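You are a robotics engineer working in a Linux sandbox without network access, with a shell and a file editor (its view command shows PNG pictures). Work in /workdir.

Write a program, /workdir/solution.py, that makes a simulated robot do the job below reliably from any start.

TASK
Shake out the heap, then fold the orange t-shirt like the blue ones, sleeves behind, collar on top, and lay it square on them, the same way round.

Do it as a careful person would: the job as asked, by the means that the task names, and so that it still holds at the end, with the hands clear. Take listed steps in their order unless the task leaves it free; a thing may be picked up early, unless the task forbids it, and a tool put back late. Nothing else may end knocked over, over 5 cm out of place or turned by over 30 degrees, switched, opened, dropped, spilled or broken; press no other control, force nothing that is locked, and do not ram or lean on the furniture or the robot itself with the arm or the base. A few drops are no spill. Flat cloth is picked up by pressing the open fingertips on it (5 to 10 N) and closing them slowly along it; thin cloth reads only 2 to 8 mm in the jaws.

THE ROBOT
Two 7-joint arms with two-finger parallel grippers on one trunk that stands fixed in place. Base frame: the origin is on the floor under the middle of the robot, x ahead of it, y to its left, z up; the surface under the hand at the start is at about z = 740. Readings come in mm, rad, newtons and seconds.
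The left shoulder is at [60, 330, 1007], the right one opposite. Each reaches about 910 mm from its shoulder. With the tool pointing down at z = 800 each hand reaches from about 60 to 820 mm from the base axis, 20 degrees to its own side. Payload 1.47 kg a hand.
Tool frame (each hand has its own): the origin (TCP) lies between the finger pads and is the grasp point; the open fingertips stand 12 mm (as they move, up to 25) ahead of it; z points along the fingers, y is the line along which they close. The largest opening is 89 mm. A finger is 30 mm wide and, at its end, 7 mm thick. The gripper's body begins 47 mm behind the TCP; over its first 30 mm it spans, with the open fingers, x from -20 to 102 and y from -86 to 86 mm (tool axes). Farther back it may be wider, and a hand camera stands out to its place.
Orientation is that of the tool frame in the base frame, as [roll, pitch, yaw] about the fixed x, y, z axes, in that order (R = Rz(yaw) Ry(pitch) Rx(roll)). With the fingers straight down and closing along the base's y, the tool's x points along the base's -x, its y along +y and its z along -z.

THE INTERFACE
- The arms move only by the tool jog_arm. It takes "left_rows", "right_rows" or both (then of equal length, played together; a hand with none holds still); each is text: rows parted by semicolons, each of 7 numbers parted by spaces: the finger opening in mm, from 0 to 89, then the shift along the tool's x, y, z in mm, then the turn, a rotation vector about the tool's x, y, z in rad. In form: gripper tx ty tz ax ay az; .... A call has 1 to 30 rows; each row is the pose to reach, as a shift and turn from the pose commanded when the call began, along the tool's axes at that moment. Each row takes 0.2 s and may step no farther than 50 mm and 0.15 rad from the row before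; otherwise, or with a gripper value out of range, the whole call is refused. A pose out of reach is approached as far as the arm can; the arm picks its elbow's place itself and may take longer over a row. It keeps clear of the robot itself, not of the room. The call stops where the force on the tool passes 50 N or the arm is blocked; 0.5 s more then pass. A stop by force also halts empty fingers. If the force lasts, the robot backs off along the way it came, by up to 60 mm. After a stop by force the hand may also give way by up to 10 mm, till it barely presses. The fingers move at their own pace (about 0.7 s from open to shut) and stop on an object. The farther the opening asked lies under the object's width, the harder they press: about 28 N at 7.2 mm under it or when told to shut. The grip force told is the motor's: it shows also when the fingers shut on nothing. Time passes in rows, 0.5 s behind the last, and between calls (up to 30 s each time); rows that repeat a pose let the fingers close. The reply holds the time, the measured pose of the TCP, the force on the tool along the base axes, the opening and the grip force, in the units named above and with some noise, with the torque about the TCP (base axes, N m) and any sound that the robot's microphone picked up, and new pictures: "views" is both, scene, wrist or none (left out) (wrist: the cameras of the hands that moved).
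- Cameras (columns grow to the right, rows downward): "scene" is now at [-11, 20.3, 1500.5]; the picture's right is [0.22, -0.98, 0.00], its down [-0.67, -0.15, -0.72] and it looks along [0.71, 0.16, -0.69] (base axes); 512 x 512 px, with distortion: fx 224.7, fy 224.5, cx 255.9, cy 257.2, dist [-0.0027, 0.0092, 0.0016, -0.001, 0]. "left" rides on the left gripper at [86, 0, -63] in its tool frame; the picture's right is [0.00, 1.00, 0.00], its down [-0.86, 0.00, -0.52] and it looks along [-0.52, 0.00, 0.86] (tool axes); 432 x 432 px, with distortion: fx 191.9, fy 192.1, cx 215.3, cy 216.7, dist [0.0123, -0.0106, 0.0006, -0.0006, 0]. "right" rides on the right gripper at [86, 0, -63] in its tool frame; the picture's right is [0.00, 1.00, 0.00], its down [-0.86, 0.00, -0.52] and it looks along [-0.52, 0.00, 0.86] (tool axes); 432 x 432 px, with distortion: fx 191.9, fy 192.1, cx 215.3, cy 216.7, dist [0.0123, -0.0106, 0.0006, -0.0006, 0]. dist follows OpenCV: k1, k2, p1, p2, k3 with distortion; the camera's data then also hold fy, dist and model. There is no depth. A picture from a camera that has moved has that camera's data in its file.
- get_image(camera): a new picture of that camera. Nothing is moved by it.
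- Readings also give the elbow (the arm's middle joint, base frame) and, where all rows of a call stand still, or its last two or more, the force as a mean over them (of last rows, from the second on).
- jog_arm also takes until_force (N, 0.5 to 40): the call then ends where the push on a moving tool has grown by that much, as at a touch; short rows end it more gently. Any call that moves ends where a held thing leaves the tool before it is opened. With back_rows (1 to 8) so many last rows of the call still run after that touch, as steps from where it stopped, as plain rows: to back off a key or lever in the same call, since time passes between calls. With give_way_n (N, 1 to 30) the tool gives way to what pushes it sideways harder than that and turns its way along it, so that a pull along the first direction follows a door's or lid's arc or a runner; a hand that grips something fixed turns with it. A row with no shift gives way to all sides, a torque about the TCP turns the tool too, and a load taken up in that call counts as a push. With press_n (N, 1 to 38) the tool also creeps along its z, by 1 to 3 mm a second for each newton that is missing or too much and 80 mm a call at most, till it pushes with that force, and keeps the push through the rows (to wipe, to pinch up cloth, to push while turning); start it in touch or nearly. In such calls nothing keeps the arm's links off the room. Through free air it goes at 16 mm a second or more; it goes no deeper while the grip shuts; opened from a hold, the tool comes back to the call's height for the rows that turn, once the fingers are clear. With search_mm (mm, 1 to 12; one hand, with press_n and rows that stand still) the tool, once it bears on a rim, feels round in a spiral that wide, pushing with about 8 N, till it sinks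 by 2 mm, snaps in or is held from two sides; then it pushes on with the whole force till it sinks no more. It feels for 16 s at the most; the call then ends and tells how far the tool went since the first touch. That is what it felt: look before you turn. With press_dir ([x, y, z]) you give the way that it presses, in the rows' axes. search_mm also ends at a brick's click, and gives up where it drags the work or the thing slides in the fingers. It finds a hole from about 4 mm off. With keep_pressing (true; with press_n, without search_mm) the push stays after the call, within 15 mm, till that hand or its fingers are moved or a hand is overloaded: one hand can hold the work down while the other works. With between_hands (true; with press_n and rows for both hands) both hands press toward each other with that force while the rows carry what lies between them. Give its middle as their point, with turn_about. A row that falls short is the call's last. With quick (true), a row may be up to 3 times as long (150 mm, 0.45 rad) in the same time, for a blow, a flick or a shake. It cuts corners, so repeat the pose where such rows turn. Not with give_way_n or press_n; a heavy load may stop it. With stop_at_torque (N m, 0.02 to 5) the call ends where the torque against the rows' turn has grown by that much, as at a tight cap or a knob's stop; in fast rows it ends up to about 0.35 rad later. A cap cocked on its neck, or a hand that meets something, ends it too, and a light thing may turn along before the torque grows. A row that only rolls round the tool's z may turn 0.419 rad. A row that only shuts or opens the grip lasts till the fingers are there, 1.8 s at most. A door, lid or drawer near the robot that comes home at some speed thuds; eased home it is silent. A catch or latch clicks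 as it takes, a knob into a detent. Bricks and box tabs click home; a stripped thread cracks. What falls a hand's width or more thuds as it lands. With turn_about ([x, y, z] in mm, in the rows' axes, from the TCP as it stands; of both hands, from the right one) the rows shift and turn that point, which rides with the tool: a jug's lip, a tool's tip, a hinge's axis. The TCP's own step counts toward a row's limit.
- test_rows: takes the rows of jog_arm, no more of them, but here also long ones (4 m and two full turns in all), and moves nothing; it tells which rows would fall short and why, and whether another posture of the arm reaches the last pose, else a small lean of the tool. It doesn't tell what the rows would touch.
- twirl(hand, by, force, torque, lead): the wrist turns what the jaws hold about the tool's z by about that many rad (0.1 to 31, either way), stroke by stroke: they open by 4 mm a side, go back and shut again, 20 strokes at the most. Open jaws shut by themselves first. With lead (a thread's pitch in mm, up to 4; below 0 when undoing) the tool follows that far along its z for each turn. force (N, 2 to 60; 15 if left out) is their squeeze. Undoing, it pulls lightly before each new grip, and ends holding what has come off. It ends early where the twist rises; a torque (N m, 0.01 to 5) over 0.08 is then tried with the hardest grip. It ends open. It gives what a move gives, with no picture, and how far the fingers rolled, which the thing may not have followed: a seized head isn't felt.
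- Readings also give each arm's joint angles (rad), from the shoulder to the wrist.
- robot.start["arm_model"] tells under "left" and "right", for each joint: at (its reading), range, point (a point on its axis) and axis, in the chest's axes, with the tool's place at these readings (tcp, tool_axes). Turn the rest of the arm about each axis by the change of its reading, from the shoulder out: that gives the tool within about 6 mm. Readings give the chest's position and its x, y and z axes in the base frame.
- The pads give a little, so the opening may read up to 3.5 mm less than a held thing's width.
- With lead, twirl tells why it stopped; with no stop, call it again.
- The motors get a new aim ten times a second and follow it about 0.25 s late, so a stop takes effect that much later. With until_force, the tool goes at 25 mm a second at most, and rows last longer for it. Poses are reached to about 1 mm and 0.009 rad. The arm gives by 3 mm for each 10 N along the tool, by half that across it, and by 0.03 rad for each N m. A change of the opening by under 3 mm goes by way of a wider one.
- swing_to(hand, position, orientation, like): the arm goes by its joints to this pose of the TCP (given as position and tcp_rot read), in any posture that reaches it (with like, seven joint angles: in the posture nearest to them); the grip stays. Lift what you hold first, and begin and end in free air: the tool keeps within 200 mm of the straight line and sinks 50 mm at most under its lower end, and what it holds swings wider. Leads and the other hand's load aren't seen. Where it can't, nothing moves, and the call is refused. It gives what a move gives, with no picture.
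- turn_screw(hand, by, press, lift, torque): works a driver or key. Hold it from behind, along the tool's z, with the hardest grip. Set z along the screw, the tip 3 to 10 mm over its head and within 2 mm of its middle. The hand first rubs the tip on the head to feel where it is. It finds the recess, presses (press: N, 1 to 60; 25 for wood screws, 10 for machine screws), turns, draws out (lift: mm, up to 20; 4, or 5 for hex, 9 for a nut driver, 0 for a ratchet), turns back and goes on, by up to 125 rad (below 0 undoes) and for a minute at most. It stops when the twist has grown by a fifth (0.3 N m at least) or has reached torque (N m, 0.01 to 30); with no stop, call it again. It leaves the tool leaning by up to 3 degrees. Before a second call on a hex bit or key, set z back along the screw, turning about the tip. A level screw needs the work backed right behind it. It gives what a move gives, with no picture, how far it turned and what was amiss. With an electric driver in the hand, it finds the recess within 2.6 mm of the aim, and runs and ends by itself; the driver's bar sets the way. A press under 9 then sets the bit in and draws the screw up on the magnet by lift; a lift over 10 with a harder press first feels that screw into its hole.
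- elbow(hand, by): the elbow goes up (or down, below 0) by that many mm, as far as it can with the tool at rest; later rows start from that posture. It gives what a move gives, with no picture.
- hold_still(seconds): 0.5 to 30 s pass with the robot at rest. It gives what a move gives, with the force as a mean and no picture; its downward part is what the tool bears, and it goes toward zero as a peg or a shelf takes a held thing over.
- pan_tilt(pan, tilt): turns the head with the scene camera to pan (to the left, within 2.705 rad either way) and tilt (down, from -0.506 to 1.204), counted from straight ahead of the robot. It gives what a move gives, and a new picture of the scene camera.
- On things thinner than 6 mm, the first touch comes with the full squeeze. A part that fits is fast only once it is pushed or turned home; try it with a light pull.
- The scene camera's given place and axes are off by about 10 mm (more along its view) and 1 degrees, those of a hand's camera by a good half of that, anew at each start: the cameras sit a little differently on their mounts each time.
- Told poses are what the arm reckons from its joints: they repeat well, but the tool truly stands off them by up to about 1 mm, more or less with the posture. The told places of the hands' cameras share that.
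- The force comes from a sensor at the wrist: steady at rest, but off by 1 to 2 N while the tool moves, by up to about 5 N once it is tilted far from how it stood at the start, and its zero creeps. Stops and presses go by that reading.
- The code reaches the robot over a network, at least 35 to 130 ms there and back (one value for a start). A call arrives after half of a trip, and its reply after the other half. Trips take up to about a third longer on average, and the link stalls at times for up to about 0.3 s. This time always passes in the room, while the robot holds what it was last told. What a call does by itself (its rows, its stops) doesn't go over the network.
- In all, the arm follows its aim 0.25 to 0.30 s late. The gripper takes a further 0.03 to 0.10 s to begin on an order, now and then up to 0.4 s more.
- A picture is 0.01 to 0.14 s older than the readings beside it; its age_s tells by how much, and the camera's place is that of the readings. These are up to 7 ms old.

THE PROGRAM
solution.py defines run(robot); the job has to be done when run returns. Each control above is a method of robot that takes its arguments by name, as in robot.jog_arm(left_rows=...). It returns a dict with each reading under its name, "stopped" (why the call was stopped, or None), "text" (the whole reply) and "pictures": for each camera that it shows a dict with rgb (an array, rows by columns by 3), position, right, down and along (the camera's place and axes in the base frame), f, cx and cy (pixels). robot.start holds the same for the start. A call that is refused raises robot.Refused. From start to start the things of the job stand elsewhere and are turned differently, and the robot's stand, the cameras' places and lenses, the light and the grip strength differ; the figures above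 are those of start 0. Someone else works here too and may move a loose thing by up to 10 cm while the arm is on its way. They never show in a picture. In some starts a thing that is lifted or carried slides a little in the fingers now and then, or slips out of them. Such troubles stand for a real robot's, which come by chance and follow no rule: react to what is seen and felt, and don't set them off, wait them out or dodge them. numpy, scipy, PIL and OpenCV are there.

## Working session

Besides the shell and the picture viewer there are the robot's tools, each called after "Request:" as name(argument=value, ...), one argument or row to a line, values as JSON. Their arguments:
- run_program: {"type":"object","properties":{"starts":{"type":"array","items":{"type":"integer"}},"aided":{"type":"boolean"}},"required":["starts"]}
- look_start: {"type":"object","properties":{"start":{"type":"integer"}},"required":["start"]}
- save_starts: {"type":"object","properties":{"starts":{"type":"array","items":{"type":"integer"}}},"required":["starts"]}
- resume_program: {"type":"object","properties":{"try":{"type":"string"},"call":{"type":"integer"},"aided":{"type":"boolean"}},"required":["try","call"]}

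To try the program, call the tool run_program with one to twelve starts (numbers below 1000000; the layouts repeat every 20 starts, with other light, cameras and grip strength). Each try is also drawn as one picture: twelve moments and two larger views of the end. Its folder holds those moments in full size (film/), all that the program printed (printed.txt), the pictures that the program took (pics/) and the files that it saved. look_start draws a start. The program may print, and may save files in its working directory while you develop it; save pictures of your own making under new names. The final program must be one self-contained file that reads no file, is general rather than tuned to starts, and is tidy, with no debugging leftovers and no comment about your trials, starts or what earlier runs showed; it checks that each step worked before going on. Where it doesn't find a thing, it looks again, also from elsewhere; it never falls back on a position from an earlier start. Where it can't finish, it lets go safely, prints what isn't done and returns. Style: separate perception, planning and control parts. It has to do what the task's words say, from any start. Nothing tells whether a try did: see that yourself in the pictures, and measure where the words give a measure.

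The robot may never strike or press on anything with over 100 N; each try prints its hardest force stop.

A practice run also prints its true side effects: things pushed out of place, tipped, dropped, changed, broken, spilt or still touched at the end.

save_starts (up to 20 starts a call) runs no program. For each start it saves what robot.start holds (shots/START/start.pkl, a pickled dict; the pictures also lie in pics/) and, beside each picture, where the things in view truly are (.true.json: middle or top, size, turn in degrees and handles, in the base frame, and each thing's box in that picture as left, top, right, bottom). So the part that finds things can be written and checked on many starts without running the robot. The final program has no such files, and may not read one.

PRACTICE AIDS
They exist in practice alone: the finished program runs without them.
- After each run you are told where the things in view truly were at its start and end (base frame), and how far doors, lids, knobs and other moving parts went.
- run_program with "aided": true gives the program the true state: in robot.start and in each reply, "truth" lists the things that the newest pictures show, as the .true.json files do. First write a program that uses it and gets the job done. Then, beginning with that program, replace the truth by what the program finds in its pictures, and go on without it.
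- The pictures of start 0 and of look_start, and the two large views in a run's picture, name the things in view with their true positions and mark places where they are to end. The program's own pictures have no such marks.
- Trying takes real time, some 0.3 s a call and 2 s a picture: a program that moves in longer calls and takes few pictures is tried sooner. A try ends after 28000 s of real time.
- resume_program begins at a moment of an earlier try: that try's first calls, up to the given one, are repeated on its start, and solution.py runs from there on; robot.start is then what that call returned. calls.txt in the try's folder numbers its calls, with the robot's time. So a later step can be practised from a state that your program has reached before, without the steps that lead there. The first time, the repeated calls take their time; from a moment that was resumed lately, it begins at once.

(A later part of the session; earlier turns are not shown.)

```bash
cd /workdir; cat src/a_geom.py src/b_camera.py src/c_map.py
```

```text
"""Shake out a heaped t-shirt, fold it like the ones on the pile and lay it on them.

Lengths are in mm and angles in rad, in the robot's base frame.  On a shirt, u runs
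across it from its middle line and v runs from the top of the neck towards the hem.
"""
from collections import namedtuple

import cv2
import numpy as np
from scipy import ndimage
from scipy.optimize import least_squares, minimize
from scipy.spatial.transform import Rotation

HANDS = ('left', 'right')
SIDE = {'left': 1, 'right': -1}
OTHER = {'left': 'right', 'right': 'left'}
TABLE_Z = 740.0


def unit(vector):
    vector = np.asarray(vector, float)
    return vector / max(np.linalg.norm(vector), 1e-9)


def perp(vector):
    return np.array([-vector[1], vector[0]], float)


def heading(vector):
    return np.arctan2(vector[1], vector[0])


def direction(angle):
    return np.array([np.cos(angle), np.sin(angle)])


def wrap(angle):
    return (angle + np.pi) % (2 * np.pi) - np.pi


def distance(a, b):
    return np.linalg.norm(np.asarray(a, float) - b, axis=-1)


def at(xy, z):
    return np.array([xy[0], xy[1], z], float)


class Frame:
    """A shirt's (u, v) axes on the table: where its neck is and which way its hem lies."""

    def __init__(self, origin, angle):
        self.origin, self.angle = np.asarray(origin, float), angle
        self.v = direction(angle)
        self.u = perp(self.v)

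    def world(self, uv):
        return self.origin + np.asarray(uv, float) @ np.array([self.u, self.v])

    def local(self, xy):
        return (np.asarray(xy, float) - self.origin) @ np.array([self.u, self.v]).T


# ---------------------------------------------------------------------------------------
# Perception: cameras
# ---------------------------------------------------------------------------------------

class View:
    """One picture with its camera; `fix` is the turn and shift of the camera on its mount."""

    def __init__(self, name, picture, fix=(0,) * 6):
        self.name, self.rgb = name, picture['rgb']
        axes = np.array([picture['right'], picture['down'], picture['along']], float).T
        self.position = np.asarray(picture['position'], float) + axes @ np.asarray(fix[3:], float)
        self.axes = axes @ Rotation.from_rotvec(fix[:3]).as_matrix()
        self.focal = np.array([picture['f'], picture.get('fy', picture['f'])])
        self.centre = np.array([picture['cx'], picture['cy']])
        self.dist = np.asarray(picture.get('dist', [0] * 5), float)

    def slopes(self, points):
        """Tangents of the angles to the right of and below the optical axis."""
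        local = (np.asarray(points, float) - self.position) @ self.axes
        return np.clip(local[..., :2] / np.maximum(local[..., 2:], 1e-3), -1.7, 1.7)

    def project(self, points):
        x, y = np.moveaxis(self.slopes(points), -1, 0)
        k1, k2, p1, p2, k3 = self.dist
        r2 = x * x + y * y
        gain = 1 + r2 * (k1 + r2 * (k2 + r2 * k3))
        bent = np.stack([x * gain + 2 * p1 * x * y + p2 * (r2 + 2 * x * x),
                         y * gain + 2 * p2 * x * y + p1 * (r2 + 2 * y * y)], -1)
        return bent * self.focal + self.centre

    def rays(self, pixels):
        normal = ((np.asarray(pixels, float) - self.centre) / self.focal).reshape(-1, 1, 2)
        slopes = cv2.undistortPoints(normal, np.eye(3), self.dist).reshape(-1, 2)
        return np.c_[slopes, np.ones(len(slopes))] @ self.axes.T


def channels(rgb):
    return np.moveaxis(rgb.astype(np.float32), -1, 0)


def is_orange(rgb):
    r, g, b = channels(rgb)
    return (r > 1.25 * g) & (r > 1.6 * b) & (r > 45) & (g > 0.9 * b)


def is_green(rgb):
    r, g, b = channels(rgb)
    return (g - 0.7 * r - 0.3 * b > 0.12 * g) & (g > 0.93 * b) & (g > 12)


def is_blue(rgb):
    r, g, b = channels(rgb)
    return (b > 1.2 * g) & (b > 1.45 * r) & (b > 35)


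def is_white(rgb, cloth_red):
    """The print's white, judged against the brightness of the cloth round it."""
    r, g, b = channels(rgb)
    return (b > 0.62 * r) & (g > 0.72 * r) & (r > 0.62 * cloth_red)


def largest_blob(mask):
    labels, count = ndimage.label(mask)
    if count == 0:
        return mask
    return labels == 1 + np.argmax(np.bincount(labels.ravel())[1:])


def table_rim(rgb):
    """Sub-pixel points on the outline of the green table top."""
    smooth = cv2.GaussianBlur(rgb.astype(np.float32), (0, 0), 0.8)
    greenness = smooth @ np.array([-0.7, 1.0, -0.3], np.float32)
    mask = cv2.morphologyEx(is_green(smooth).astype(np.uint8), cv2.MORPH_OPEN, np.ones((5, 5)))
    offsets = np.arange(-4, 4.1, 0.5)
    found = [np.zeros((0, 2))]
    for contour in cv2.findContours(mask, cv2.RETR_EXTERNAL, cv2.CHAIN_APPROX_NONE)[0]:
        points = contour[:, 0].astype(float)
        if len(points) < 200:
            continue
        normals = (np.roll(points, -5, 0) - np.roll(points, 5, 0))[:, ::-1] * [-1, 1]
        normals /= np.linalg.norm(normals, axis=1, keepdims=True) + 1e-9
        inside = (points.min(1) > 6) & (points.max(1) < len(mask) - 7)
        points, normals = points[inside][::3], normals[inside][::3]
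        probes = points[:, None] + normals[:, None] * offsets[:, None]
        profile = ndimage.map_coordinates(greenness, [probes[..., 1], probes[..., 0]], order=1)
        inner, outer = profile[:, :3].mean(1), profile[:, -3:].mean(1)
        clean = (inner > 8) & (outer < 0.4 * inner) & (outer > -0.5 * inner)
        share = (profile - outer[:, None])[clean] / (inner - outer)[clean, None]
        found.append(points[clean] + normals[clean] * (0.5 * share.sum(1) - 4.25)[:, None])
    return np.vstack(found)


def calibrate(views):
    """Mounting errors of all cameras, from the table's outline being one flat rectangle.

    Returns the fix of each camera and the table's near, far, right and left edge.
    """
    names = HANDS + ('scene',)
    spread = np.array([[0.008] * 3 + [4, 4, 8]] * 2 + [[0.014] * 3 + [8, 8, 16]])
    rims = [(view, table_rim(view.rgb)) for view in views]
    rims = [(view, view.rays(rim) @ view.axes) for view, rim in rims if len(rim) > 10]

    def on_table(x):
        fixes = dict(zip(names, x[:18].reshape(3, 6) * spread))
        points, pixel = [], []
        for view, local in rims:
            fix = fixes[view.name]
            rays = local @ (view.axes @ Rotation.from_rotvec(fix[:3]).as_matrix()).T
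            eye = view.position + view.axes @ fix[3:]
            fall = np.maximum(-rays[:, 2], 0.05)
            depth = (eye[2] - TABLE_Z) / fall
            points.append(eye[:2] + rays[:, :2] * depth[:, None])
            pixel.append(depth * np.linalg.norm(rays, axis=1) / fall / view.focal[0])
        along = direction(x[22])
        return np.vstack(points) @ np.array([along, perp(along)]).T, np.concatenate(pixel)

    points, _ = on_table(np.zeros(23))
    edges = []
    for axis in (0, 1):
        low, high = np.percentile(points[:, axis], [0.5, 99.5])
        edges += [np.median(points[abs(points[:, axis] - end) < 45, axis]) for end in (low, high)]
    x = np.r_[np.zeros(18), edges, 0]
    for gate in (40, 15, 6):
        points, pixel = on_table(x)
        gaps = abs(points[:, [0, 0, 1, 1]] - x[18:22])
        edge = gaps.argmin(1)
        near = np.flatnonzero(gaps.min(1) < gate * np.maximum(1, pixel / 3))

        def residuals(x):
            miss = (on_table(x)[0][near, edge[near] // 2] - x[18 + edge[near]]) / pixel[near]
            soft = gate / 8
            robust = np.sign(miss) * soft * np.sqrt(np.log1p((miss / soft) ** 2))
            return np.r_[robust, 0.8 * x[:18], (x[18:22] - edges) / 200, x[22] / 0.2]

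        x = least_squares(residuals, x, x_scale=np.r_[np.ones(18), [5] * 4, 0.005], max_nfev=15).x
    return dict(zip(names, x[:18].reshape(3, 6) * spread)), x[18:22]


# ---------------------------------------------------------------------------------------
# Perception: the table from above
# ---------------------------------------------------------------------------------------

CELL = 2.0
MAP_ORIGIN = np.array([200.0, -720.0])
MAP_SHAPE = (440, 680)
MAP_XY = MAP_ORIGIN + CELL * np.moveaxis(np.indices(MAP_SHAPE), 0, -1)


def gripper_mask(view):
    """The pixels of a hand camera that its own gripper may hide."""
    below = (np.indices(view.rgb.shape[:2])[0] - view.centre[1]) / view.focal[1]
    plain = is_orange(view.rgb) | is_green(view.rgb) | is_blue(view.rgb)
    other = ndimage.binary_opening(~plain & (below > 0.1), iterations=2)
    mask = ndimage.binary_propagation(below > 0.7, mask=other | (below > 0.7))
    return ndimage.binary_dilation(mask, iterations=3).astype(np.uint8)


def rectify(view, z):
    """The picture laid on the level plane z, and the cells that the camera sees there."""
    points = np.dstack([MAP_XY, np.full(MAP_SHAPE, z)])
    pixels = view.project(points).astype(np.float32)
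    seen = (pixels.min(-1) > 1) & (pixels.max(-1) < len(view.rgb) - 2)
    rgb = cv2.remap(view.rgb, pixels[..., 0], pixels[..., 1], cv2.INTER_LINEAR)
    if view.name in HANDS:
        seen &= cv2.remap(gripper_mask(view), pixels[..., 0], pixels[..., 1], cv2.INTER_NEAREST) == 0
    return rgb, seen


def outline(mask):
    """The outer boundary of the largest blob, as points on the table."""
    contours = cv2.findContours(mask.astype(np.uint8), cv2.RETR_EXTERNAL, cv2.CHAIN_APPROX_NONE)[0]
    if not contours:
        return np.zeros((0, 2))
    return MAP_ORIGIN + CELL * max(contours, key=cv2.contourArea)[:, 0, ::-1]


class TopView:
    """What lies on the table, from one or more views; the earlier views take precedence."""

    def __init__(self, views, z=TABLE_Z + 4):
        self.rgb = np.zeros(MAP_SHAPE + (3,), np.uint8)
        self.seen = np.zeros(MAP_SHAPE, bool)
        for view in views:
            rgb, seen = rectify(view, z)
            self.rgb[seen & ~self.seen] = rgb[seen & ~self.seen]
            self.seen |= seen
        orange = largest_blob(ndimage.binary_opening(is_orange(self.rgb)))
        red, green, _ = channels(self.rgb)
        orange = ndimage.binary_dilation(orange, iterations=3, mask=red > 1.12 * green)
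        self.cloth, self.print = orange, np.zeros(MAP_SHAPE, bool)
        if orange.any():
            hull = cv2.convexHull(np.argwhere(orange)[:, ::-1].astype(np.int32))
            within = cv2.fillConvexPoly(np.zeros(MAP_SHAPE, np.uint8), hull, 1) > 0
            white = within & is_white(self.rgb, np.median(self.rgb[orange][:, 0]))
            white &= ~is_green(self.rgb)
            closed = ndimage.binary_closing(orange | white, iterations=2)
            self.cloth = largest_blob(ndimage.binary_fill_holes(closed))
            self.print = white & ~orange & ndimage.binary_erosion(self.cloth, iterations=3)
        self.points = MAP_XY[self.cloth]
        self.outline = outline(self.cloth)
        self.area = len(self.points) * CELL ** 2

    def edge(self, near, outward, span=45, half_width=15):
        """Where the cloth ends, going outward along a finger's track through `near`."""
        along = (self.points - near) @ outward
        track = (abs((self.points - near) @ perp(outward)) < half_width) & (abs(along) < span)
        if track.sum() < 12 or along[track].max() > span - 2 * CELL:
            return None
        return near + outward * (np.sort(along[track])[-3] + CELL / 2)

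    def extreme(self, outward, near=None, radius=80):
        """The point of the outline that stands out farthest in a direction."""
        points = self.outline
        if near is not None and (distance(points, near) < radius).any():
            points = points[distance(points, near) < radius]
        along = points @ outward
        return points[along > along.max() - 2.5].mean(0)


# ---------------------------------------------------------------------------------------
# Perception: the shirt and the pile
# ---------------------------------------------------------------------------------------

NECK, SHOULDER, CUFF_TOP = (52, 0), (171, 52), (253, 98)
CUFF_LOW, ARMPIT, HEM = (213, 191), (171, 191), (171, 484)
HALF_SHIRT = np.array([(20, 10), NECK, (62, 14), SHOULDER, CUFF_TOP, CUFF_LOW, ARMPIT, HEM], float)
SHIRT = np.vstack([HALF_SHIRT, HALF_SHIRT[::-1] * [-1, 1]])
SHIRT_AREA = cv2.contourArea(SHIRT.astype(np.float32))


def draw(polygons, shrink=1):
    """A mask of the map's cells inside any of the polygons."""
    canvas = np.zeros((MAP_SHAPE[0] // shrink, MAP_SHAPE[1] // shrink), np.uint8)
    for polygon in polygons:
        if len(polygon) > 2:
            cells = (polygon - MAP_ORIGIN)[:, ::-1] / (CELL * shrink)
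            cv2.fillPoly(canvas, [np.round(cells * 16).astype(np.int32)], 1, shift=4)
    return canvas > 0


def overlap(a, b):
    return np.count_nonzero(a & b) / max(np.count_nonzero(a | b), 1)


def refine(cost, guess, steps, rounds=150):
    guess = np.asarray(guess, float)
    simplex = np.vstack([guess, guess + np.diag(steps)])
    best = minimize(cost, guess, method='Nelder-Mead',
                    options={'initial_simplex': simplex, 'maxfev': rounds, 'xatol': 0.05})
    return best.fun, best.x


def fit_outline(mask, polygon, angles, within=True):
    """The frame in which a polygon covers a mask best `within` a region, and how well it does."""
    middle = MAP_XY[mask].mean(0)
    moments = cv2.moments(polygon.astype(np.float32))
    centroid = np.array([moments['m10'], moments['m01']]) / moments['m00']

    def frame(x):
        return Frame(Frame(x[:2], x[2]).world(-centroid), x[2])

    def cost(x):
        return -overlap(mask & within, draw([frame(x).world(polygon)]) & within)

    guesses = sorted((np.r_[middle, angle] for angle in angles), key=cost)[:2]
    score, best = min((refine(cost, guess, [8, 8, 0.06]) for guess in guesses), key=lambda r: r[0])
    return frame(best), -score
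```

```bash
cd /workdir; cat src/d_pile.py src/e_control.py src/f_skills.py
```

```text
Pile = namedtuple('Pile', 'frame width length top')
Pile.__doc__ = "The top shirt of the pile: `frame` is at its collar edge, with v towards its fold."


def pile_masks(view, z):
    """The blue pile and the white frame of its print, or None if it is not wholly in view."""
    rgb, seen = rectify(view, z)
    blue = largest_blob(ndimage.binary_opening(is_blue(rgb) & seen, iterations=2))
    if blue.sum() * CELL ** 2 < 15000:
        return None
    hull = draw([cv2.convexHull(MAP_XY[blue].astype(np.float32))[:, 0]])
    red = channels(rgb)[0]
    level = (np.median(red[blue]) + np.percentile(red[hull], 97)) / 2
    white = hull & (red > level) & ~is_orange(rgb)
    shirt = ndimage.binary_fill_holes(ndimage.binary_closing(blue | white, iterations=2))
    patch = largest_blob(ndimage.binary_opening(ndimage.binary_fill_holes(white), iterations=6))
    if not patch.any() or not seen[ndimage.binary_dilation(shirt, iterations=3)].all():
        return None
    return shirt, patch


def pile_height(views):
    """The height of the pile's print, by the parallax between two views of it."""
    level = TABLE_Z + 30
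    masks = [pile_masks(view, level) for view in views]
    if any(mask is None for mask in masks):
        return None
    spots = [MAP_XY[mask[1]].mean(0) for mask in masks]
    slopes = [(view.position[:2] - spot) / (view.position[2] - level) for view, spot in zip(views, spots)]
    closing = slopes[0] - slopes[1]
    return level + (spots[1] - spots[0]) @ closing / (closing @ closing)


def find_pile(view, top):
    masks = pile_masks(view, top - 5)
    if masks is None:
        return None
    shirt, patch = MAP_XY[masks[0]], MAP_XY[masks[1]]
    down = np.linalg.eigh(np.cov(patch.T))[1][:, 0]
    down *= np.sign(down @ (patch.mean(0) - shirt.mean(0)))
    axes = Frame((0, 0), heading(down))
    low, high = np.percentile(axes.local(shirt), [0.1, 99.9], axis=0)
    middle = (axes.local(patch).mean(0)[0] + (low[0] + high[0]) / 2) / 2
    return Pile(Frame(axes.world((middle, low[1])), axes.angle), *(high - low), top)


# ---------------------------------------------------------------------------------------
# Control: the arms
# ---------------------------------------------------------------------------------------

TIP = 25.0                      # the shut fingertips stand this far ahead of the TCP
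WRIST_TO_TIP = 271.6
SHOULDERS = {hand: np.array([60.0, 330.0 * SIDE[hand], 1007.0]) for hand in HANDS}
DOWNWARD = Rotation.from_matrix(np.diag([-1.0, 1.0, -1.0]))

Goal = namedtuple('Goal', 'tip yaw grip lean', defaults=(None,) * 4)
Goal.__doc__ = """Where the fingertips go; `lean` is the way and angle that they point off straight down.

What is left out stays as it is, but a new place without a lean means an upright hand.
"""


def pointing(lean):
    angle = np.linalg.norm(lean)
    return np.r_[np.asarray(lean) * np.sinc(angle / np.pi), -np.cos(angle)]


def stretch(hand, tip, axis):
    """How far the arm is stretched with the tool along `axis`, as a share of its reach."""
    wrist = np.asarray(tip) - WRIST_TO_TIP * axis - SHOULDERS[hand]
    along = wrist @ axis
    return np.hypot(np.linalg.norm(wrist - along * axis) - 76, along) / 625


def tool_rotation(hand, state):
    """The tool's turn for (x, y, z, yaw, lean x, lean y), leaning outward as reach needs."""
    wanted = Rotation.from_rotvec([state[5], -state[4], 0]) * Rotation.from_euler('z', state[3]) * DOWNWARD
    axis = wanted.apply([0, 0, 1.0])
    if stretch(hand, state[:3], axis) < 1:
        return wanted
    hinge = at(-perp(unit(state[:2] - SHOULDERS[hand][:2])), 0)
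    angles = np.arange(0, 1.7, 0.01)[:, None]
    axes = (axis * np.cos(angles) + np.cross(hinge, axis) * np.sin(angles)
            + hinge * (hinge @ axis) * (1 - np.cos(angles)))
    needs = np.array([stretch(hand, state[:3], leant) for leant in axes])
    least = np.argmax(needs < 1) if needs.min() < 1 else needs.argmin()
    return Rotation.from_rotvec(hinge * angles[least]) * wanted


class Arms:
    """Moves both hands along lists of goals and keeps the latest readings."""

    def __init__(self, robot):
        self.robot, self.readings = robot, dict(robot.start)
        self.grip = {hand: round(self.width(hand)) if self.width(hand) > 20 else 0 for hand in HANDS}
        self.state, self.rotation = {}, {}
        for hand in HANDS:
            self.adopt(hand, SIDE[hand] * (self.readings[hand + '_joint angles'][6] + 2.6))

    def width(self, hand):
        return self.readings[hand + '_width']

    def force(self, hand):
        return np.array(self.readings[hand + '_ft_force'])

    def turn(self, hand):
        return Rotation.from_euler('xyz', self.readings[hand + '_tcp_rot'])

    def tip(self, hand):
        return np.array(self.readings[hand + '_position']) + self.turn(hand).apply([0, 0, TIP])

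    def adopt(self, hand, yaw_near):
        """Take the measured pose as the commanded one."""
        rotation = self.rotation[hand] = self.turn(hand)
        axis = rotation.apply([0, 0, 1.0])
        lean = unit(axis[:2]) * np.arccos(np.clip(-axis[2], -1, 1))
        yaw = heading((Rotation.from_rotvec([-lean[1], lean[0], 0]) * rotation).apply([-1.0, 0, 0]))
        self.state[hand] = np.r_[self.tip(hand), yaw_near + wrap(yaw - yaw_near), lean]

    def path(self, goals, step, turn):
        """Rows of (state, rotation, grip) for each hand, played together."""
        state = {hand: self.state[hand] for hand in goals}
        grip = dict(self.grip)
        rows = {hand: [] for hand in goals}
        shares = np.linspace(0, 1, 9)
        for leg in range(max(map(len, goals.values()))):
            ends, cost = {}, np.full(len(shares) - 1, 1e-9)
            for hand, way in goals.items():
                goal, end = way[min(leg, len(way) - 1)], state[hand].copy()
                if goal.tip is not None:
                    end[:3], end[4:] = goal.tip, 0
                if goal.yaw is not None:
                    end[3] = goal.yaw
                if goal.lean is not None:
                    end[4:] = goal.lean
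                if goal.grip is not None:
                    grip[hand] = goal.grip
                ends[hand] = end
                turns = Rotation.concatenate(
                    [tool_rotation(hand, state[hand] + (end - state[hand]) * s) for s in shares])
                cost = np.maximum(cost, (turns[:-1].inv() * turns[1:]).magnitude() / turn)
                cost = np.maximum(cost, distance(end[:3], state[hand][:3]) / len(cost) / step)
            total = np.r_[0, np.cumsum(cost)]
            count = max(1, int(np.ceil(total[-1] - 1e-4)))
            for share in np.interp(np.arange(1, count + 1) / count * total[-1], total, shares):
                for hand in goals:
                    between = state[hand] + (ends[hand] - state[hand]) * share
                    rows[hand].append((between, tool_rotation(hand, between), grip[hand]))
            state = ends
        return rows

    def row_text(self, hand, rows):
        back = self.rotation[hand].inv()
        start = self.state[hand][:3] - self.rotation[hand].apply([0, 0, TIP])
        numbers = [[grip, *back.apply(state[:3] - rotation.apply([0, 0, TIP]) - start),
                    *(back * rotation).as_rotvec()] for state, rotation, grip in rows]
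        return '; '.join(' '.join(f'{n:.4f}' for n in row) for row in numbers)

    def move(self, goals, step=45.0, **options):
        """Follow the goals of each hand at `step` mm a row; tells whether all were reached."""
        quick = step > 45
        if quick:
            options['quick'] = True
        rows = self.path(goals, step, 0.36 if quick else 0.125)
        for first in range(0, len(next(iter(rows.values()))), 30):
            part = {hand: way[first:first + 30] for hand, way in rows.items()}
            texts = {hand + '_rows': self.row_text(hand, way) for hand, way in part.items()}
            reply = self.robot.jog_arm(**texts, **options)
            self.readings.update(reply)
            reached = not reply['stopped']
            for hand, way in part.items():
                state, self.rotation[hand], self.grip[hand] = way[-1]
                self.state[hand] = state.copy()
                if (self.rotation[hand].inv() * self.turn(hand)).magnitude() > 0.04:
                    self.adopt(hand, state[3])
                    reached = False
                elif 'press_n' in options:
                    give = 0.3 * abs(self.force(hand)[2]) * self.rotation[hand].apply([0, 0, 1.0])
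                    self.state[hand][:3] = self.tip(hand) + give
                elif reply['stopped'] or distance(state[:3], self.tip(hand)) > 6:
                    self.state[hand][:3] = self.tip(hand)
                    reached = False
            if not reached:
                return False
        return True

    def swing(self, hand, goal, like):
        """Go by the joints to an upright pose, in the posture nearest to `like`."""
        rotation = Rotation.from_euler('z', goal.yaw) * DOWNWARD
        try:
            self.readings.update(self.robot.swing_to(
                hand=hand, position=(goal.tip - rotation.apply([0, 0, TIP])).tolist(),
                orientation=rotation.as_euler('xyz').tolist(), like=like))
        except self.robot.Refused:
            return
        self.adopt(hand, goal.yaw)


# ---------------------------------------------------------------------------------------
# Control: looking, pinching and letting go
# ---------------------------------------------------------------------------------------

EMPTY_JAWS = 0.9
PINCH_FORCE = 7
ELBOW_UP = [-0.2, -0.5, 0.0, 2.2, 0.0, 1.4, -0.2]
Grasp = namedtuple('Grasp', 'edge inward depth thickness yaw lean', defaults=(18, 3, None, 0.0))
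Grasp.__doc__ = 'A pinch of the last `depth` mm of cloth at `edge`, closing along `inward`.'


class Setback(Exception):
    """A step did not work, and the shirt has to be looked at afresh."""


def closing_yaw(hand, way):
    """The yaw near the middle of the wrist's range at which the jaws close along `way`."""
    yaw = heading(way) - np.pi / 2
    return yaw + np.pi * np.round((SIDE[hand] * (np.pi + 0.3) - yaw) / np.pi)


def level_lean(hand, tip, closing, least=0.0):
    """The least lean that reaches `tip` and keeps both fingertips at one height."""
    way = perp(closing)
    way *= np.sign(-way[1] * SIDE[hand] if least else way @ (tip[:2] - SHOULDERS[hand][:2]))
    for angle in np.arange(least, 0.9, 0.02):
        if stretch(hand, tip, pointing(way * angle)) < 0.99:
            return way * angle
    return None


class Hands:
    """The robot's basic skills with cloth."""

    def __init__(self, robot):
        self.robot, self.arms = robot, Arms(robot)
        self.fixes = {name: np.zeros(6) for name in HANDS + ('scene',)}
        self.table = None

    def view(self, name):
        return View(name, self.robot.get_image(camera=name)['pictures'][name], self.fixes[name])

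    def parked(self, hand):
        return Goal((400, 400 * SIDE[hand], 1050), np.pi * SIDE[hand], 40)

    def park(self, *hands):
        """Take hands out of the way, and bring arms that have wandered back to elbow-up."""
        self.arms.move({hand: [self.parked(hand)] for hand in hands}, step=120)
        for hand in hands:
            if np.abs(np.array(self.arms.readings[hand + '_joint angles']) - ELBOW_UP).max() > 0.7:
                self.arms.swing(hand, self.parked(hand), ELBOW_UP)

    def calibrate(self):
        self.robot.pan_tilt(pan=0.0, tilt=0.8)
        views = []
        for (x, y, z), yaw, lean in (((430, 350, 1060), 0.5, 0), ((400, 400, 900), 1, 0.1),
                                     ((430, 380, 920), 1.5, 0), ((520, 350, 1060), 1, 0.45)):
            self.arms.move({hand: [Goal((x, y * SIDE[hand], z), yaw * np.pi * SIDE[hand], 89, (lean, 0))]
                            for hand in HANDS}, step=120)
            views += [self.view(hand) for hand in HANDS]
        self.fixes, self.table = calibrate(views + [self.view('scene')])

    def look(self, centre, height=480, hand=None):
        """The table round `centre`, seen from `height` above it by a hand's camera."""
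        hand = hand or ('left' if centre[1] > -40 else 'right')
        tip = (np.clip(centre[0] - 55 - 0.1 * height, 300, 600), centre[1], TABLE_Z + height - 112)
        self.park(*HANDS)
        self.arms.move({hand: [Goal(tip, np.pi * SIDE[hand], 89, (0.35, 0))]}, step=120)
        return self.view(hand)

    def holds(self, hand):
        return self.arms.width(hand) > EMPTY_JAWS

    def pinch(self, grasps, floor=TABLE_Z, margin=14):
        """Pinch up the cloth's edge, with the outer finger sweeping in along the bare table."""
        poses = {}
        for hand, grasp in grasps.items():
            lean = level_lean(hand, at(grasp.edge + grasp.inward * 10, floor), grasp.inward, grasp.lean)
            if lean is None:
                raise Setback('the cloth is out of reach')
            yaw = closing_yaw(hand, grasp.inward) if grasp.yaw is None else grasp.yaw
            poses[hand] = yaw, lean, grasp.depth + margin + 7

        def goal(hand, edge, height, shut=0.0):
            grasp, (yaw, lean, opening) = grasps[hand], poses[hand]
            sine = np.sin(np.linalg.norm(lean))
            opening *= 1 - shut
            xy = edge + grasp.inward * (grasp.depth - opening / 2) + unit(lean) * min(25 * sine, 10)
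            return Goal(at(xy, floor + 15 * sine + height), yaw, opening, lean)

        if not self.arms.move({hand: [goal(hand, grasp.edge, 60)] for hand, grasp in grasps.items()}, step=100):
            raise Setback('the hand could not get over the cloth')
        edges = {}
        for hand, grasp in grasps.items():
            close_up = TopView([self.view(hand)], floor + grasp.thickness)
            edges[hand] = close_up.edge(grasp.edge, -grasp.inward)
            if edges[hand] is None:
                raise Setback('the cloth is not where it was')
        self.arms.move({hand: [goal(hand, edges[hand], 20), goal(hand, edges[hand], grasp.thickness)]
                        for hand, grasp in grasps.items()}, step=40)
        strokes = (0, 0.04, 0.28, 0.52, 0.76, 0.92, 1)
        self.arms.move({hand: [goal(hand, edges[hand], grasp.thickness, shut) for shut in strokes]
                        for hand, grasp in grasps.items()}, press_n=PINCH_FORCE)
        return edges

    def let_go(self, away, opening=22, slide=30):
        """Open a little and draw each hand out level, which strokes the pinched edge flat."""
        goals = {}
        for hand, way in away.items():
            tip, lean = self.arms.state[hand][:3], self.arms.state[hand][4:]
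            goals[hand] = [Goal(tip + at(way * along, up), None, opening, lean)
                           for along, up in ((2, 1), (4, 2), (slide / 2, 2), (slide, 3), (slide + 10, 45))]
        self.arms.move(goals, step=45)

    def turn_over(self, moves, rise=0.3, tilt=0.55):
        """Carry pinched edges over in an arc; `moves` has each hand's end point and yaw."""
        goals = {}
        for hand, (end, yaw) in moves.items():
            start = self.arms.state[hand]
            chord = end - start[:3]
            goals[hand] = []
            for angle in np.linspace(0, np.pi, 6)[1:]:
                share = (1 - np.cos(angle)) / 2
                height = rise * np.linalg.norm(chord) * np.sin(angle) + 10 * (share < 1)
                lean = start[4:] * (1 - share) - unit(chord[:2]) * tilt * share
                goals[hand].append(Goal(start[:3] + chord * share + [0, 0, height],
                                        start[3] + (yaw - start[3]) * share, None, lean))
        return self.arms.move(goals, step=35)
```

```bash
cd /workdir; cat dev/hooks.py dev/go.sh dev/e15.py dev/core.py dev/tv.py dev/lg.sh
```

```text
import pickle, time, os, builtins
def log(*a):
    with open('log.txt','a') as f: builtins.print(*a,file=f)
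np.set_printoptions(suppress=True,precision=1,linewidth=200)
STD=('time_s','left_','right_','chest','head','left joints','right joints','truth')
class Spy:
    def __init__(s,r): s.r=r; s.start=r.start; s.Refused=r.Refused; s.n=0; s.t0=time.time(); s.hands=None; s.tee=None; s.truth=None
    def __getattr__(s,name):
        f=getattr(s.r,name)
        def call(**k):
            rep=f(**k); s.n+=1
            import sys
            fr=sys._getframe(1);st=[]
            while fr and len(st)<4:
                if fr.f_code.co_name not in('move','view','<listcomp>','<dictcomp>'): st.append(fr.f_code.co_name)
                if fr.f_code.co_name=='run': break
                fr=fr.f_back
            if name=='get_image':
                c=k['camera'];s.truth=rep.get('truth')
                pickle.dump(dict(rep['pictures'][c],name=c,truth=rep.get('truth'),fix=s.hands.fixes[c] if s.hands else np.zeros(6),tag='/'.join(st)),open(f'{s.n:03d}_{c}.pkl','wb'))
                t=[t for t in rep.get('truth') or [] if 'orange' in t['name']]
                s.tee=t[0] if t else s.tee
                log(s.n,'pic',c,'/'.join(st[:3]),*([t[0]['own_corners'],t[0]['neck'],t[0]['lies_open']] if t else []))
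            elif 'left_position' in rep:
                def tip(h): return np.round(np.array(rep[h+'_position'])+Rotation.from_euler('xyz',rep[h+'_tcp_rot']).apply([0,0,25])).astype(int).tolist()
                log(s.n,f"[{time.time()-s.t0:.0f}s sim {rep['time_s']:.1f}]",'/'.join(st[:3]),*[f"{h[0]}:{tip(h)} w{rep[h+'_width']} F{rep[h+'_ft_force']} j{np.array(rep[h+'_joint angles'])}" for h in HANDS if name!='jog_arm' or h+'_rows' in k],*[x[:140] for x in rep['text'].split('\n') if not x.startswith(STD)])
            else: log(s.n,name,rep['text'][:400])
            return rep
        return call
def dev_hands(robot,cached=True):
    spy=Spy(robot);hands=Hands(spy);spy.hands=hands
    pic=robot.get_image(camera='scene')['pictures']['scene'];spy.n+=1
    fn=f"/workdir/dev/cal/{pic['f']:.2f}_{pic['cx']:.2f}.pkl"
    if cached and os.path.exists(fn): hands.fixes,hands.table=pickle.load(open(fn,'rb'))
    else:
        hands.calibrate()
        try: pickle.dump((hands.fixes,hands.table),open(fn,'wb'))
        except Exception as e: log('nosave',e)
    log('cal',hands.table,{k:np.r_[v[:3]*1000,v[3:]] for k,v in hands.fixes.items()})
    return hands
cd /workdir; cat src/*.py dev/hooks.py dev/$1.py > solution.py; python3 -m pyflakes solution.py 2>/dev/null | head; python3 -c "import solution"; date
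def side(H,hand,fr,top,line):
    s=SIDE[hand];A=H.arms
    L=fr.local(top.outline)*[s,1];L=L[L[:,0]>190]
    a=L[np.argmax(L@[0.8,-0.6])];b=L[np.argmax(L@[0.5,0.85])];log('cuff',a,b)
    n=unit(fr.world(perp(b-a)*[s,1])-fr.origin);n*=-np.sign(n@fr.u*s)
    e=H.pinch({hand:Grasp(fr.world((a+unit(b-a)*28)*[s,1]),n,18)})[hand]
    p=fr.local(e+n*18);p[0]=2*s*line-p[0]
    n2=n-2*(n@fr.u)*fr.u
    H.turn_over({hand:(at(fr.world(p),TABLE_Z+28),A.state[hand][3]+wrap(heading(-n2)-heading(n)))},tilt=0.5,rise=0.35)
    H.view(hand)
    H.let_go({hand:-n2},opening=18)
    A.move({hand:[Goal(A.state[hand][:3]+[0,0,80])]},step=100)
def get_pile(H):
    V=[H.look((550,-380+d),480,'right') for d in (-90,90)]
    z=pile_height(V);p=find_pile(H.look(find_pile(V[0],z).frame.world((0,120)),420,'right'),z)
    log('pile',p.frame.origin,p.frame.angle,p[1:]);return p
def carry(H,pile,top,fr):
    A=H.arms;L=fr.local(top.points);lo,hi=np.percentile(L,[0.3,99.7],axis=0);log('packet',lo,hi)
    far=L[L[:,1]>hi[1]-50];ul,uh=np.percentile(far[:,0],[0.5,99.5]);D=26
    U={'left':uh-24,'right':ul+24}
    yaw={'left':0.5*np.pi+fr.angle,'right':-1.5*np.pi+fr.angle}
    A.move({h:[Goal(at(fr.world((U[h]+SIDE[h]*60,hi[1])),950),yaw[h],50,(0,-SIDE[h]*0.25))] for h in HANDS},step=120)
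    E=H.pinch({h:Grasp(fr.world((U[h],hi[1])),-fr.v,D,8,yaw[h],0.25) for h in HANDS})
    log('w',[A.width(h) for h in HANDS])
    hang=hi[1]-lo[1]-D+5;mid=(lo[0]+hi[0])/2
    def G(h,f,u,v,z,lean=0): 
        return Goal(at(f.world((u,v)),z),None,None,-f.u*np.sign(u)*0.25+f.v*lean)
    A.move({h:[G(h,fr,U[h],hi[1]-D-a,TABLE_Z+b) for a,b in ((10,40),(90,150),(170,hang),(190,hang+70))] for h in HANDS},step=35)
    H.view('scene')
    pf=Frame(pile.frame.world((0,pile.length/2)),pile.frame.angle+np.pi);half=(hi[1]-lo[1])/2
    turn=wrap(pf.angle-fr.angle)
    A.move({h:[G(h,pf,U[h]-mid,half+5,pile.top+hang+30)._replace(yaw=yaw[h]+turn),G(h,pf,U[h]-mid,half+5,pile.top+hang+28),G(h,pf,U[h]-mid,half+5,pile.top+hang+26)] for h in HANDS},step=35)
    H.view('scene')
    A.move({h:[G(h,pf,U[h]-mid,v,pile.top+z,l) for v,z,l in ((half,hang+3,0),(half-hang*0.45,hang*0.62,0),(-half+D+25,45,0.2),(-half+D,14,0.28))] for h in HANDS},step=25)
    H.view('scene')
    H.let_go({h:-pf.v for h in HANDS},opening=30,slide=40)
    A.move({h:[Goal(A.state[h][:3]+[40,SIDE[h]*40,120])] for h in HANDS},step=100)
    H.look(pf.origin,380,'right');H.view('scene')
def run(robot):
    H=dev_hands(robot);A=H.arms
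    H.robot.pan_tilt(pan=0.0,tilt=0.8)
    A.move({h:[Goal((x,100+SIDE[h]*155,z),SIDE[h]*1.5*np.pi) for x,z in ((400,1260),(440,1200),(820,830),(850,800))] for h in HANDS})
    top=TopView([H.view('scene')]);fr,sc=fit_outline(top.cloth,SHIRT,[0],MAP_XY[...,0]<720)
    L=fr.local(top.outline);fr=Frame(fr.world((0,np.percentile(L[abs(L[:,0])<70,1],4))),fr.angle);log(fr.origin,fr.angle,sc)
    H.turn_over({h:(at(fr.world((SIDE[h]*155,24)),TABLE_Z+18),A.state[h][3]) for h in HANDS},rise=0.3,tilt=0.28)
    H.let_go({h:-fr.v for h in HANDS},opening=18)
    A.move({h:[Goal(A.state[h][:3]+[0,0,80])] for h in HANDS},step=100)
    for h in HANDS:
        top=TopView([H.look(fr.world((0,120)),380,h)]);side(H,h,fr,top,94)
    pile=get_pile(H)
    top=TopView([H.look(fr.world((0,120)),380)],TABLE_Z+12);H.view('scene')
    carry(H,pile,top,fr)
import glob,pickle,sys,os
exec(''.join(open(f).read() for f in sorted(glob.glob('/workdir/src/*.py'))))
np.set_printoptions(suppress=True,precision=1,linewidth=200)
def load(f):
    p=pickle.load(open(f,'rb'));name=p.get('name') or ('scene' if len(p['rgb'])==512 else 'left')
    v=View(name,p,p.get('fix',np.zeros(6)));v.truth=p.get('truth') or [];v.tag=p.get('tag','');return v
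class Canvas:
    def __init__(s,v,box,scale,z=744,label=''):
        s.box,s.s=box,scale;x0,x1,y0,y1=box
        X,Y=np.meshgrid(np.arange(x1,x0,-scale),np.arange(y1,y0,-scale),indexing='ij')
        uv=v.project(np.dstack([X,Y,X*0+z])).astype(np.float32)
        s.im=cv2.remap(v.rgb,uv[...,0],uv[...,1],cv2.INTER_CUBIC)
        for x in range(0,1200,100):
            r=int((x1-x)/scale);cv2.line(s.im,(0,r),(6,r),(255,255,0));cv2.putText(s.im,str(x),(8,r+4),0,0.35,(255,255,0))
        for y in range(-800,800,100):
            c=int((y1-y)/scale);cv2.line(s.im,(c,0),(c,6),(255,255,0));cv2.putText(s.im,str(y),(c-12,18),0,0.35,(255,255,0))
        cv2.putText(s.im,label,(40,s.im.shape[0]-6),0,0.42,(255,255,255))
    def px(s,P): P=np.atleast_2d(P);return np.c_[(s.box[3]-P[:,1])/s.s,(s.box[1]-P[:,0])/s.s].round().astype(np.int32)
    def poly(s,P,c=(255,255,255)):
        if len(P): cv2.polylines(s.im,[s.px(P)],True,c,1)
    def dot(s,p,t='',c=(0,255,255)):
        q=tuple(int(a) for a in s.px(np.asarray(p)[:2])[0]);cv2.circle(s.im,q,2,c,-1);cv2.putText(s.im,t,(q[0]+4,q[1]),0,0.4,c)
    def truth(s,v):
        for t in v.truth:
            if 'orange' in t['name']:
                for q,n in zip(t['own_corners']+[t['neck']],['h','h','c','c','n']): s.dot(q,n)
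def sheet(ims,cols,out='/workdir/pics/a.png'):
    H=max(i.shape[0] for i in ims);W=max(i.shape[1] for i in ims)
    ims=[cv2.copyMakeBorder(i,0,H-i.shape[0]+1,0,W-i.shape[1]+1,0) for i in ims]
    while len(ims)%cols: ims.append(np.zeros_like(ims[0]))
    cv2.imwrite(out,np.vstack([np.hstack(ims[i:i+cols]) for i in range(0,len(ims),cols)])[...,::-1])
# tv.py cols scale files... ; env BOX, Z, TAG (filter), RAW=size, FIT=1
from core import *
box=eval(os.environ.get('BOX','250,900,-220,430'));z=float(os.environ.get('Z',744));ims=[]
for f in sys.argv[3:]:
    v=load(f)
    if not any(v.tag.startswith(t) for t in os.environ.get('TAG','').split(',')): continue
    lab=f.split('runs/')[-1][:-4].replace('start','')
    if os.environ.get('RAW'):
        n=int(os.environ['RAW']);im=cv2.resize(v.rgb,(n,n),interpolation=cv2.INTER_CUBIC);cv2.putText(im,lab,(4,14),0,0.42,(255,255,0));ims.append(im);continue
    b=box
    if os.environ.get('AUTO'):
        t=TopView([v],z);m=(t.points.max(0)+t.points.min(0))/2 if t.area else (550,100);r=float(os.environ['AUTO']);b=(m[0]-r,m[0]+r,m[1]-r,m[1]+r)
    c=Canvas(v,b,float(sys.argv[2]),z,lab);c.truth(v)
    if os.environ.get('FIT'):
        t=TopView([v],z);c.poly(t.outline,(0,0,0));fr,s=fit_outline(t.cloth,SHIRT,np.arange(0,6.28,0.17));c.poly(fr.world(SHIRT));print(lab,fr.origin,round(fr.angle,2),round(s,3),t.print.sum())
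    ims.append(c.im)
sheet(ims,int(sys.argv[1]))
# compact log
cut -c1-400 $1/log.txt | grep -v -E '^cal|pic |park/|look/' | sed -E 's/\[[0-9]+s sim//; s/ +/ /g; s/\/run//' | if [ -z "$J" ]; then sed -E 's/ j\[[^]]*\]//g'; else cat; fi | if [ -z "$F" ]; then sed -E 's/ F\[[^]]*\]//g'; else cat; fi | cut -c1-230
```

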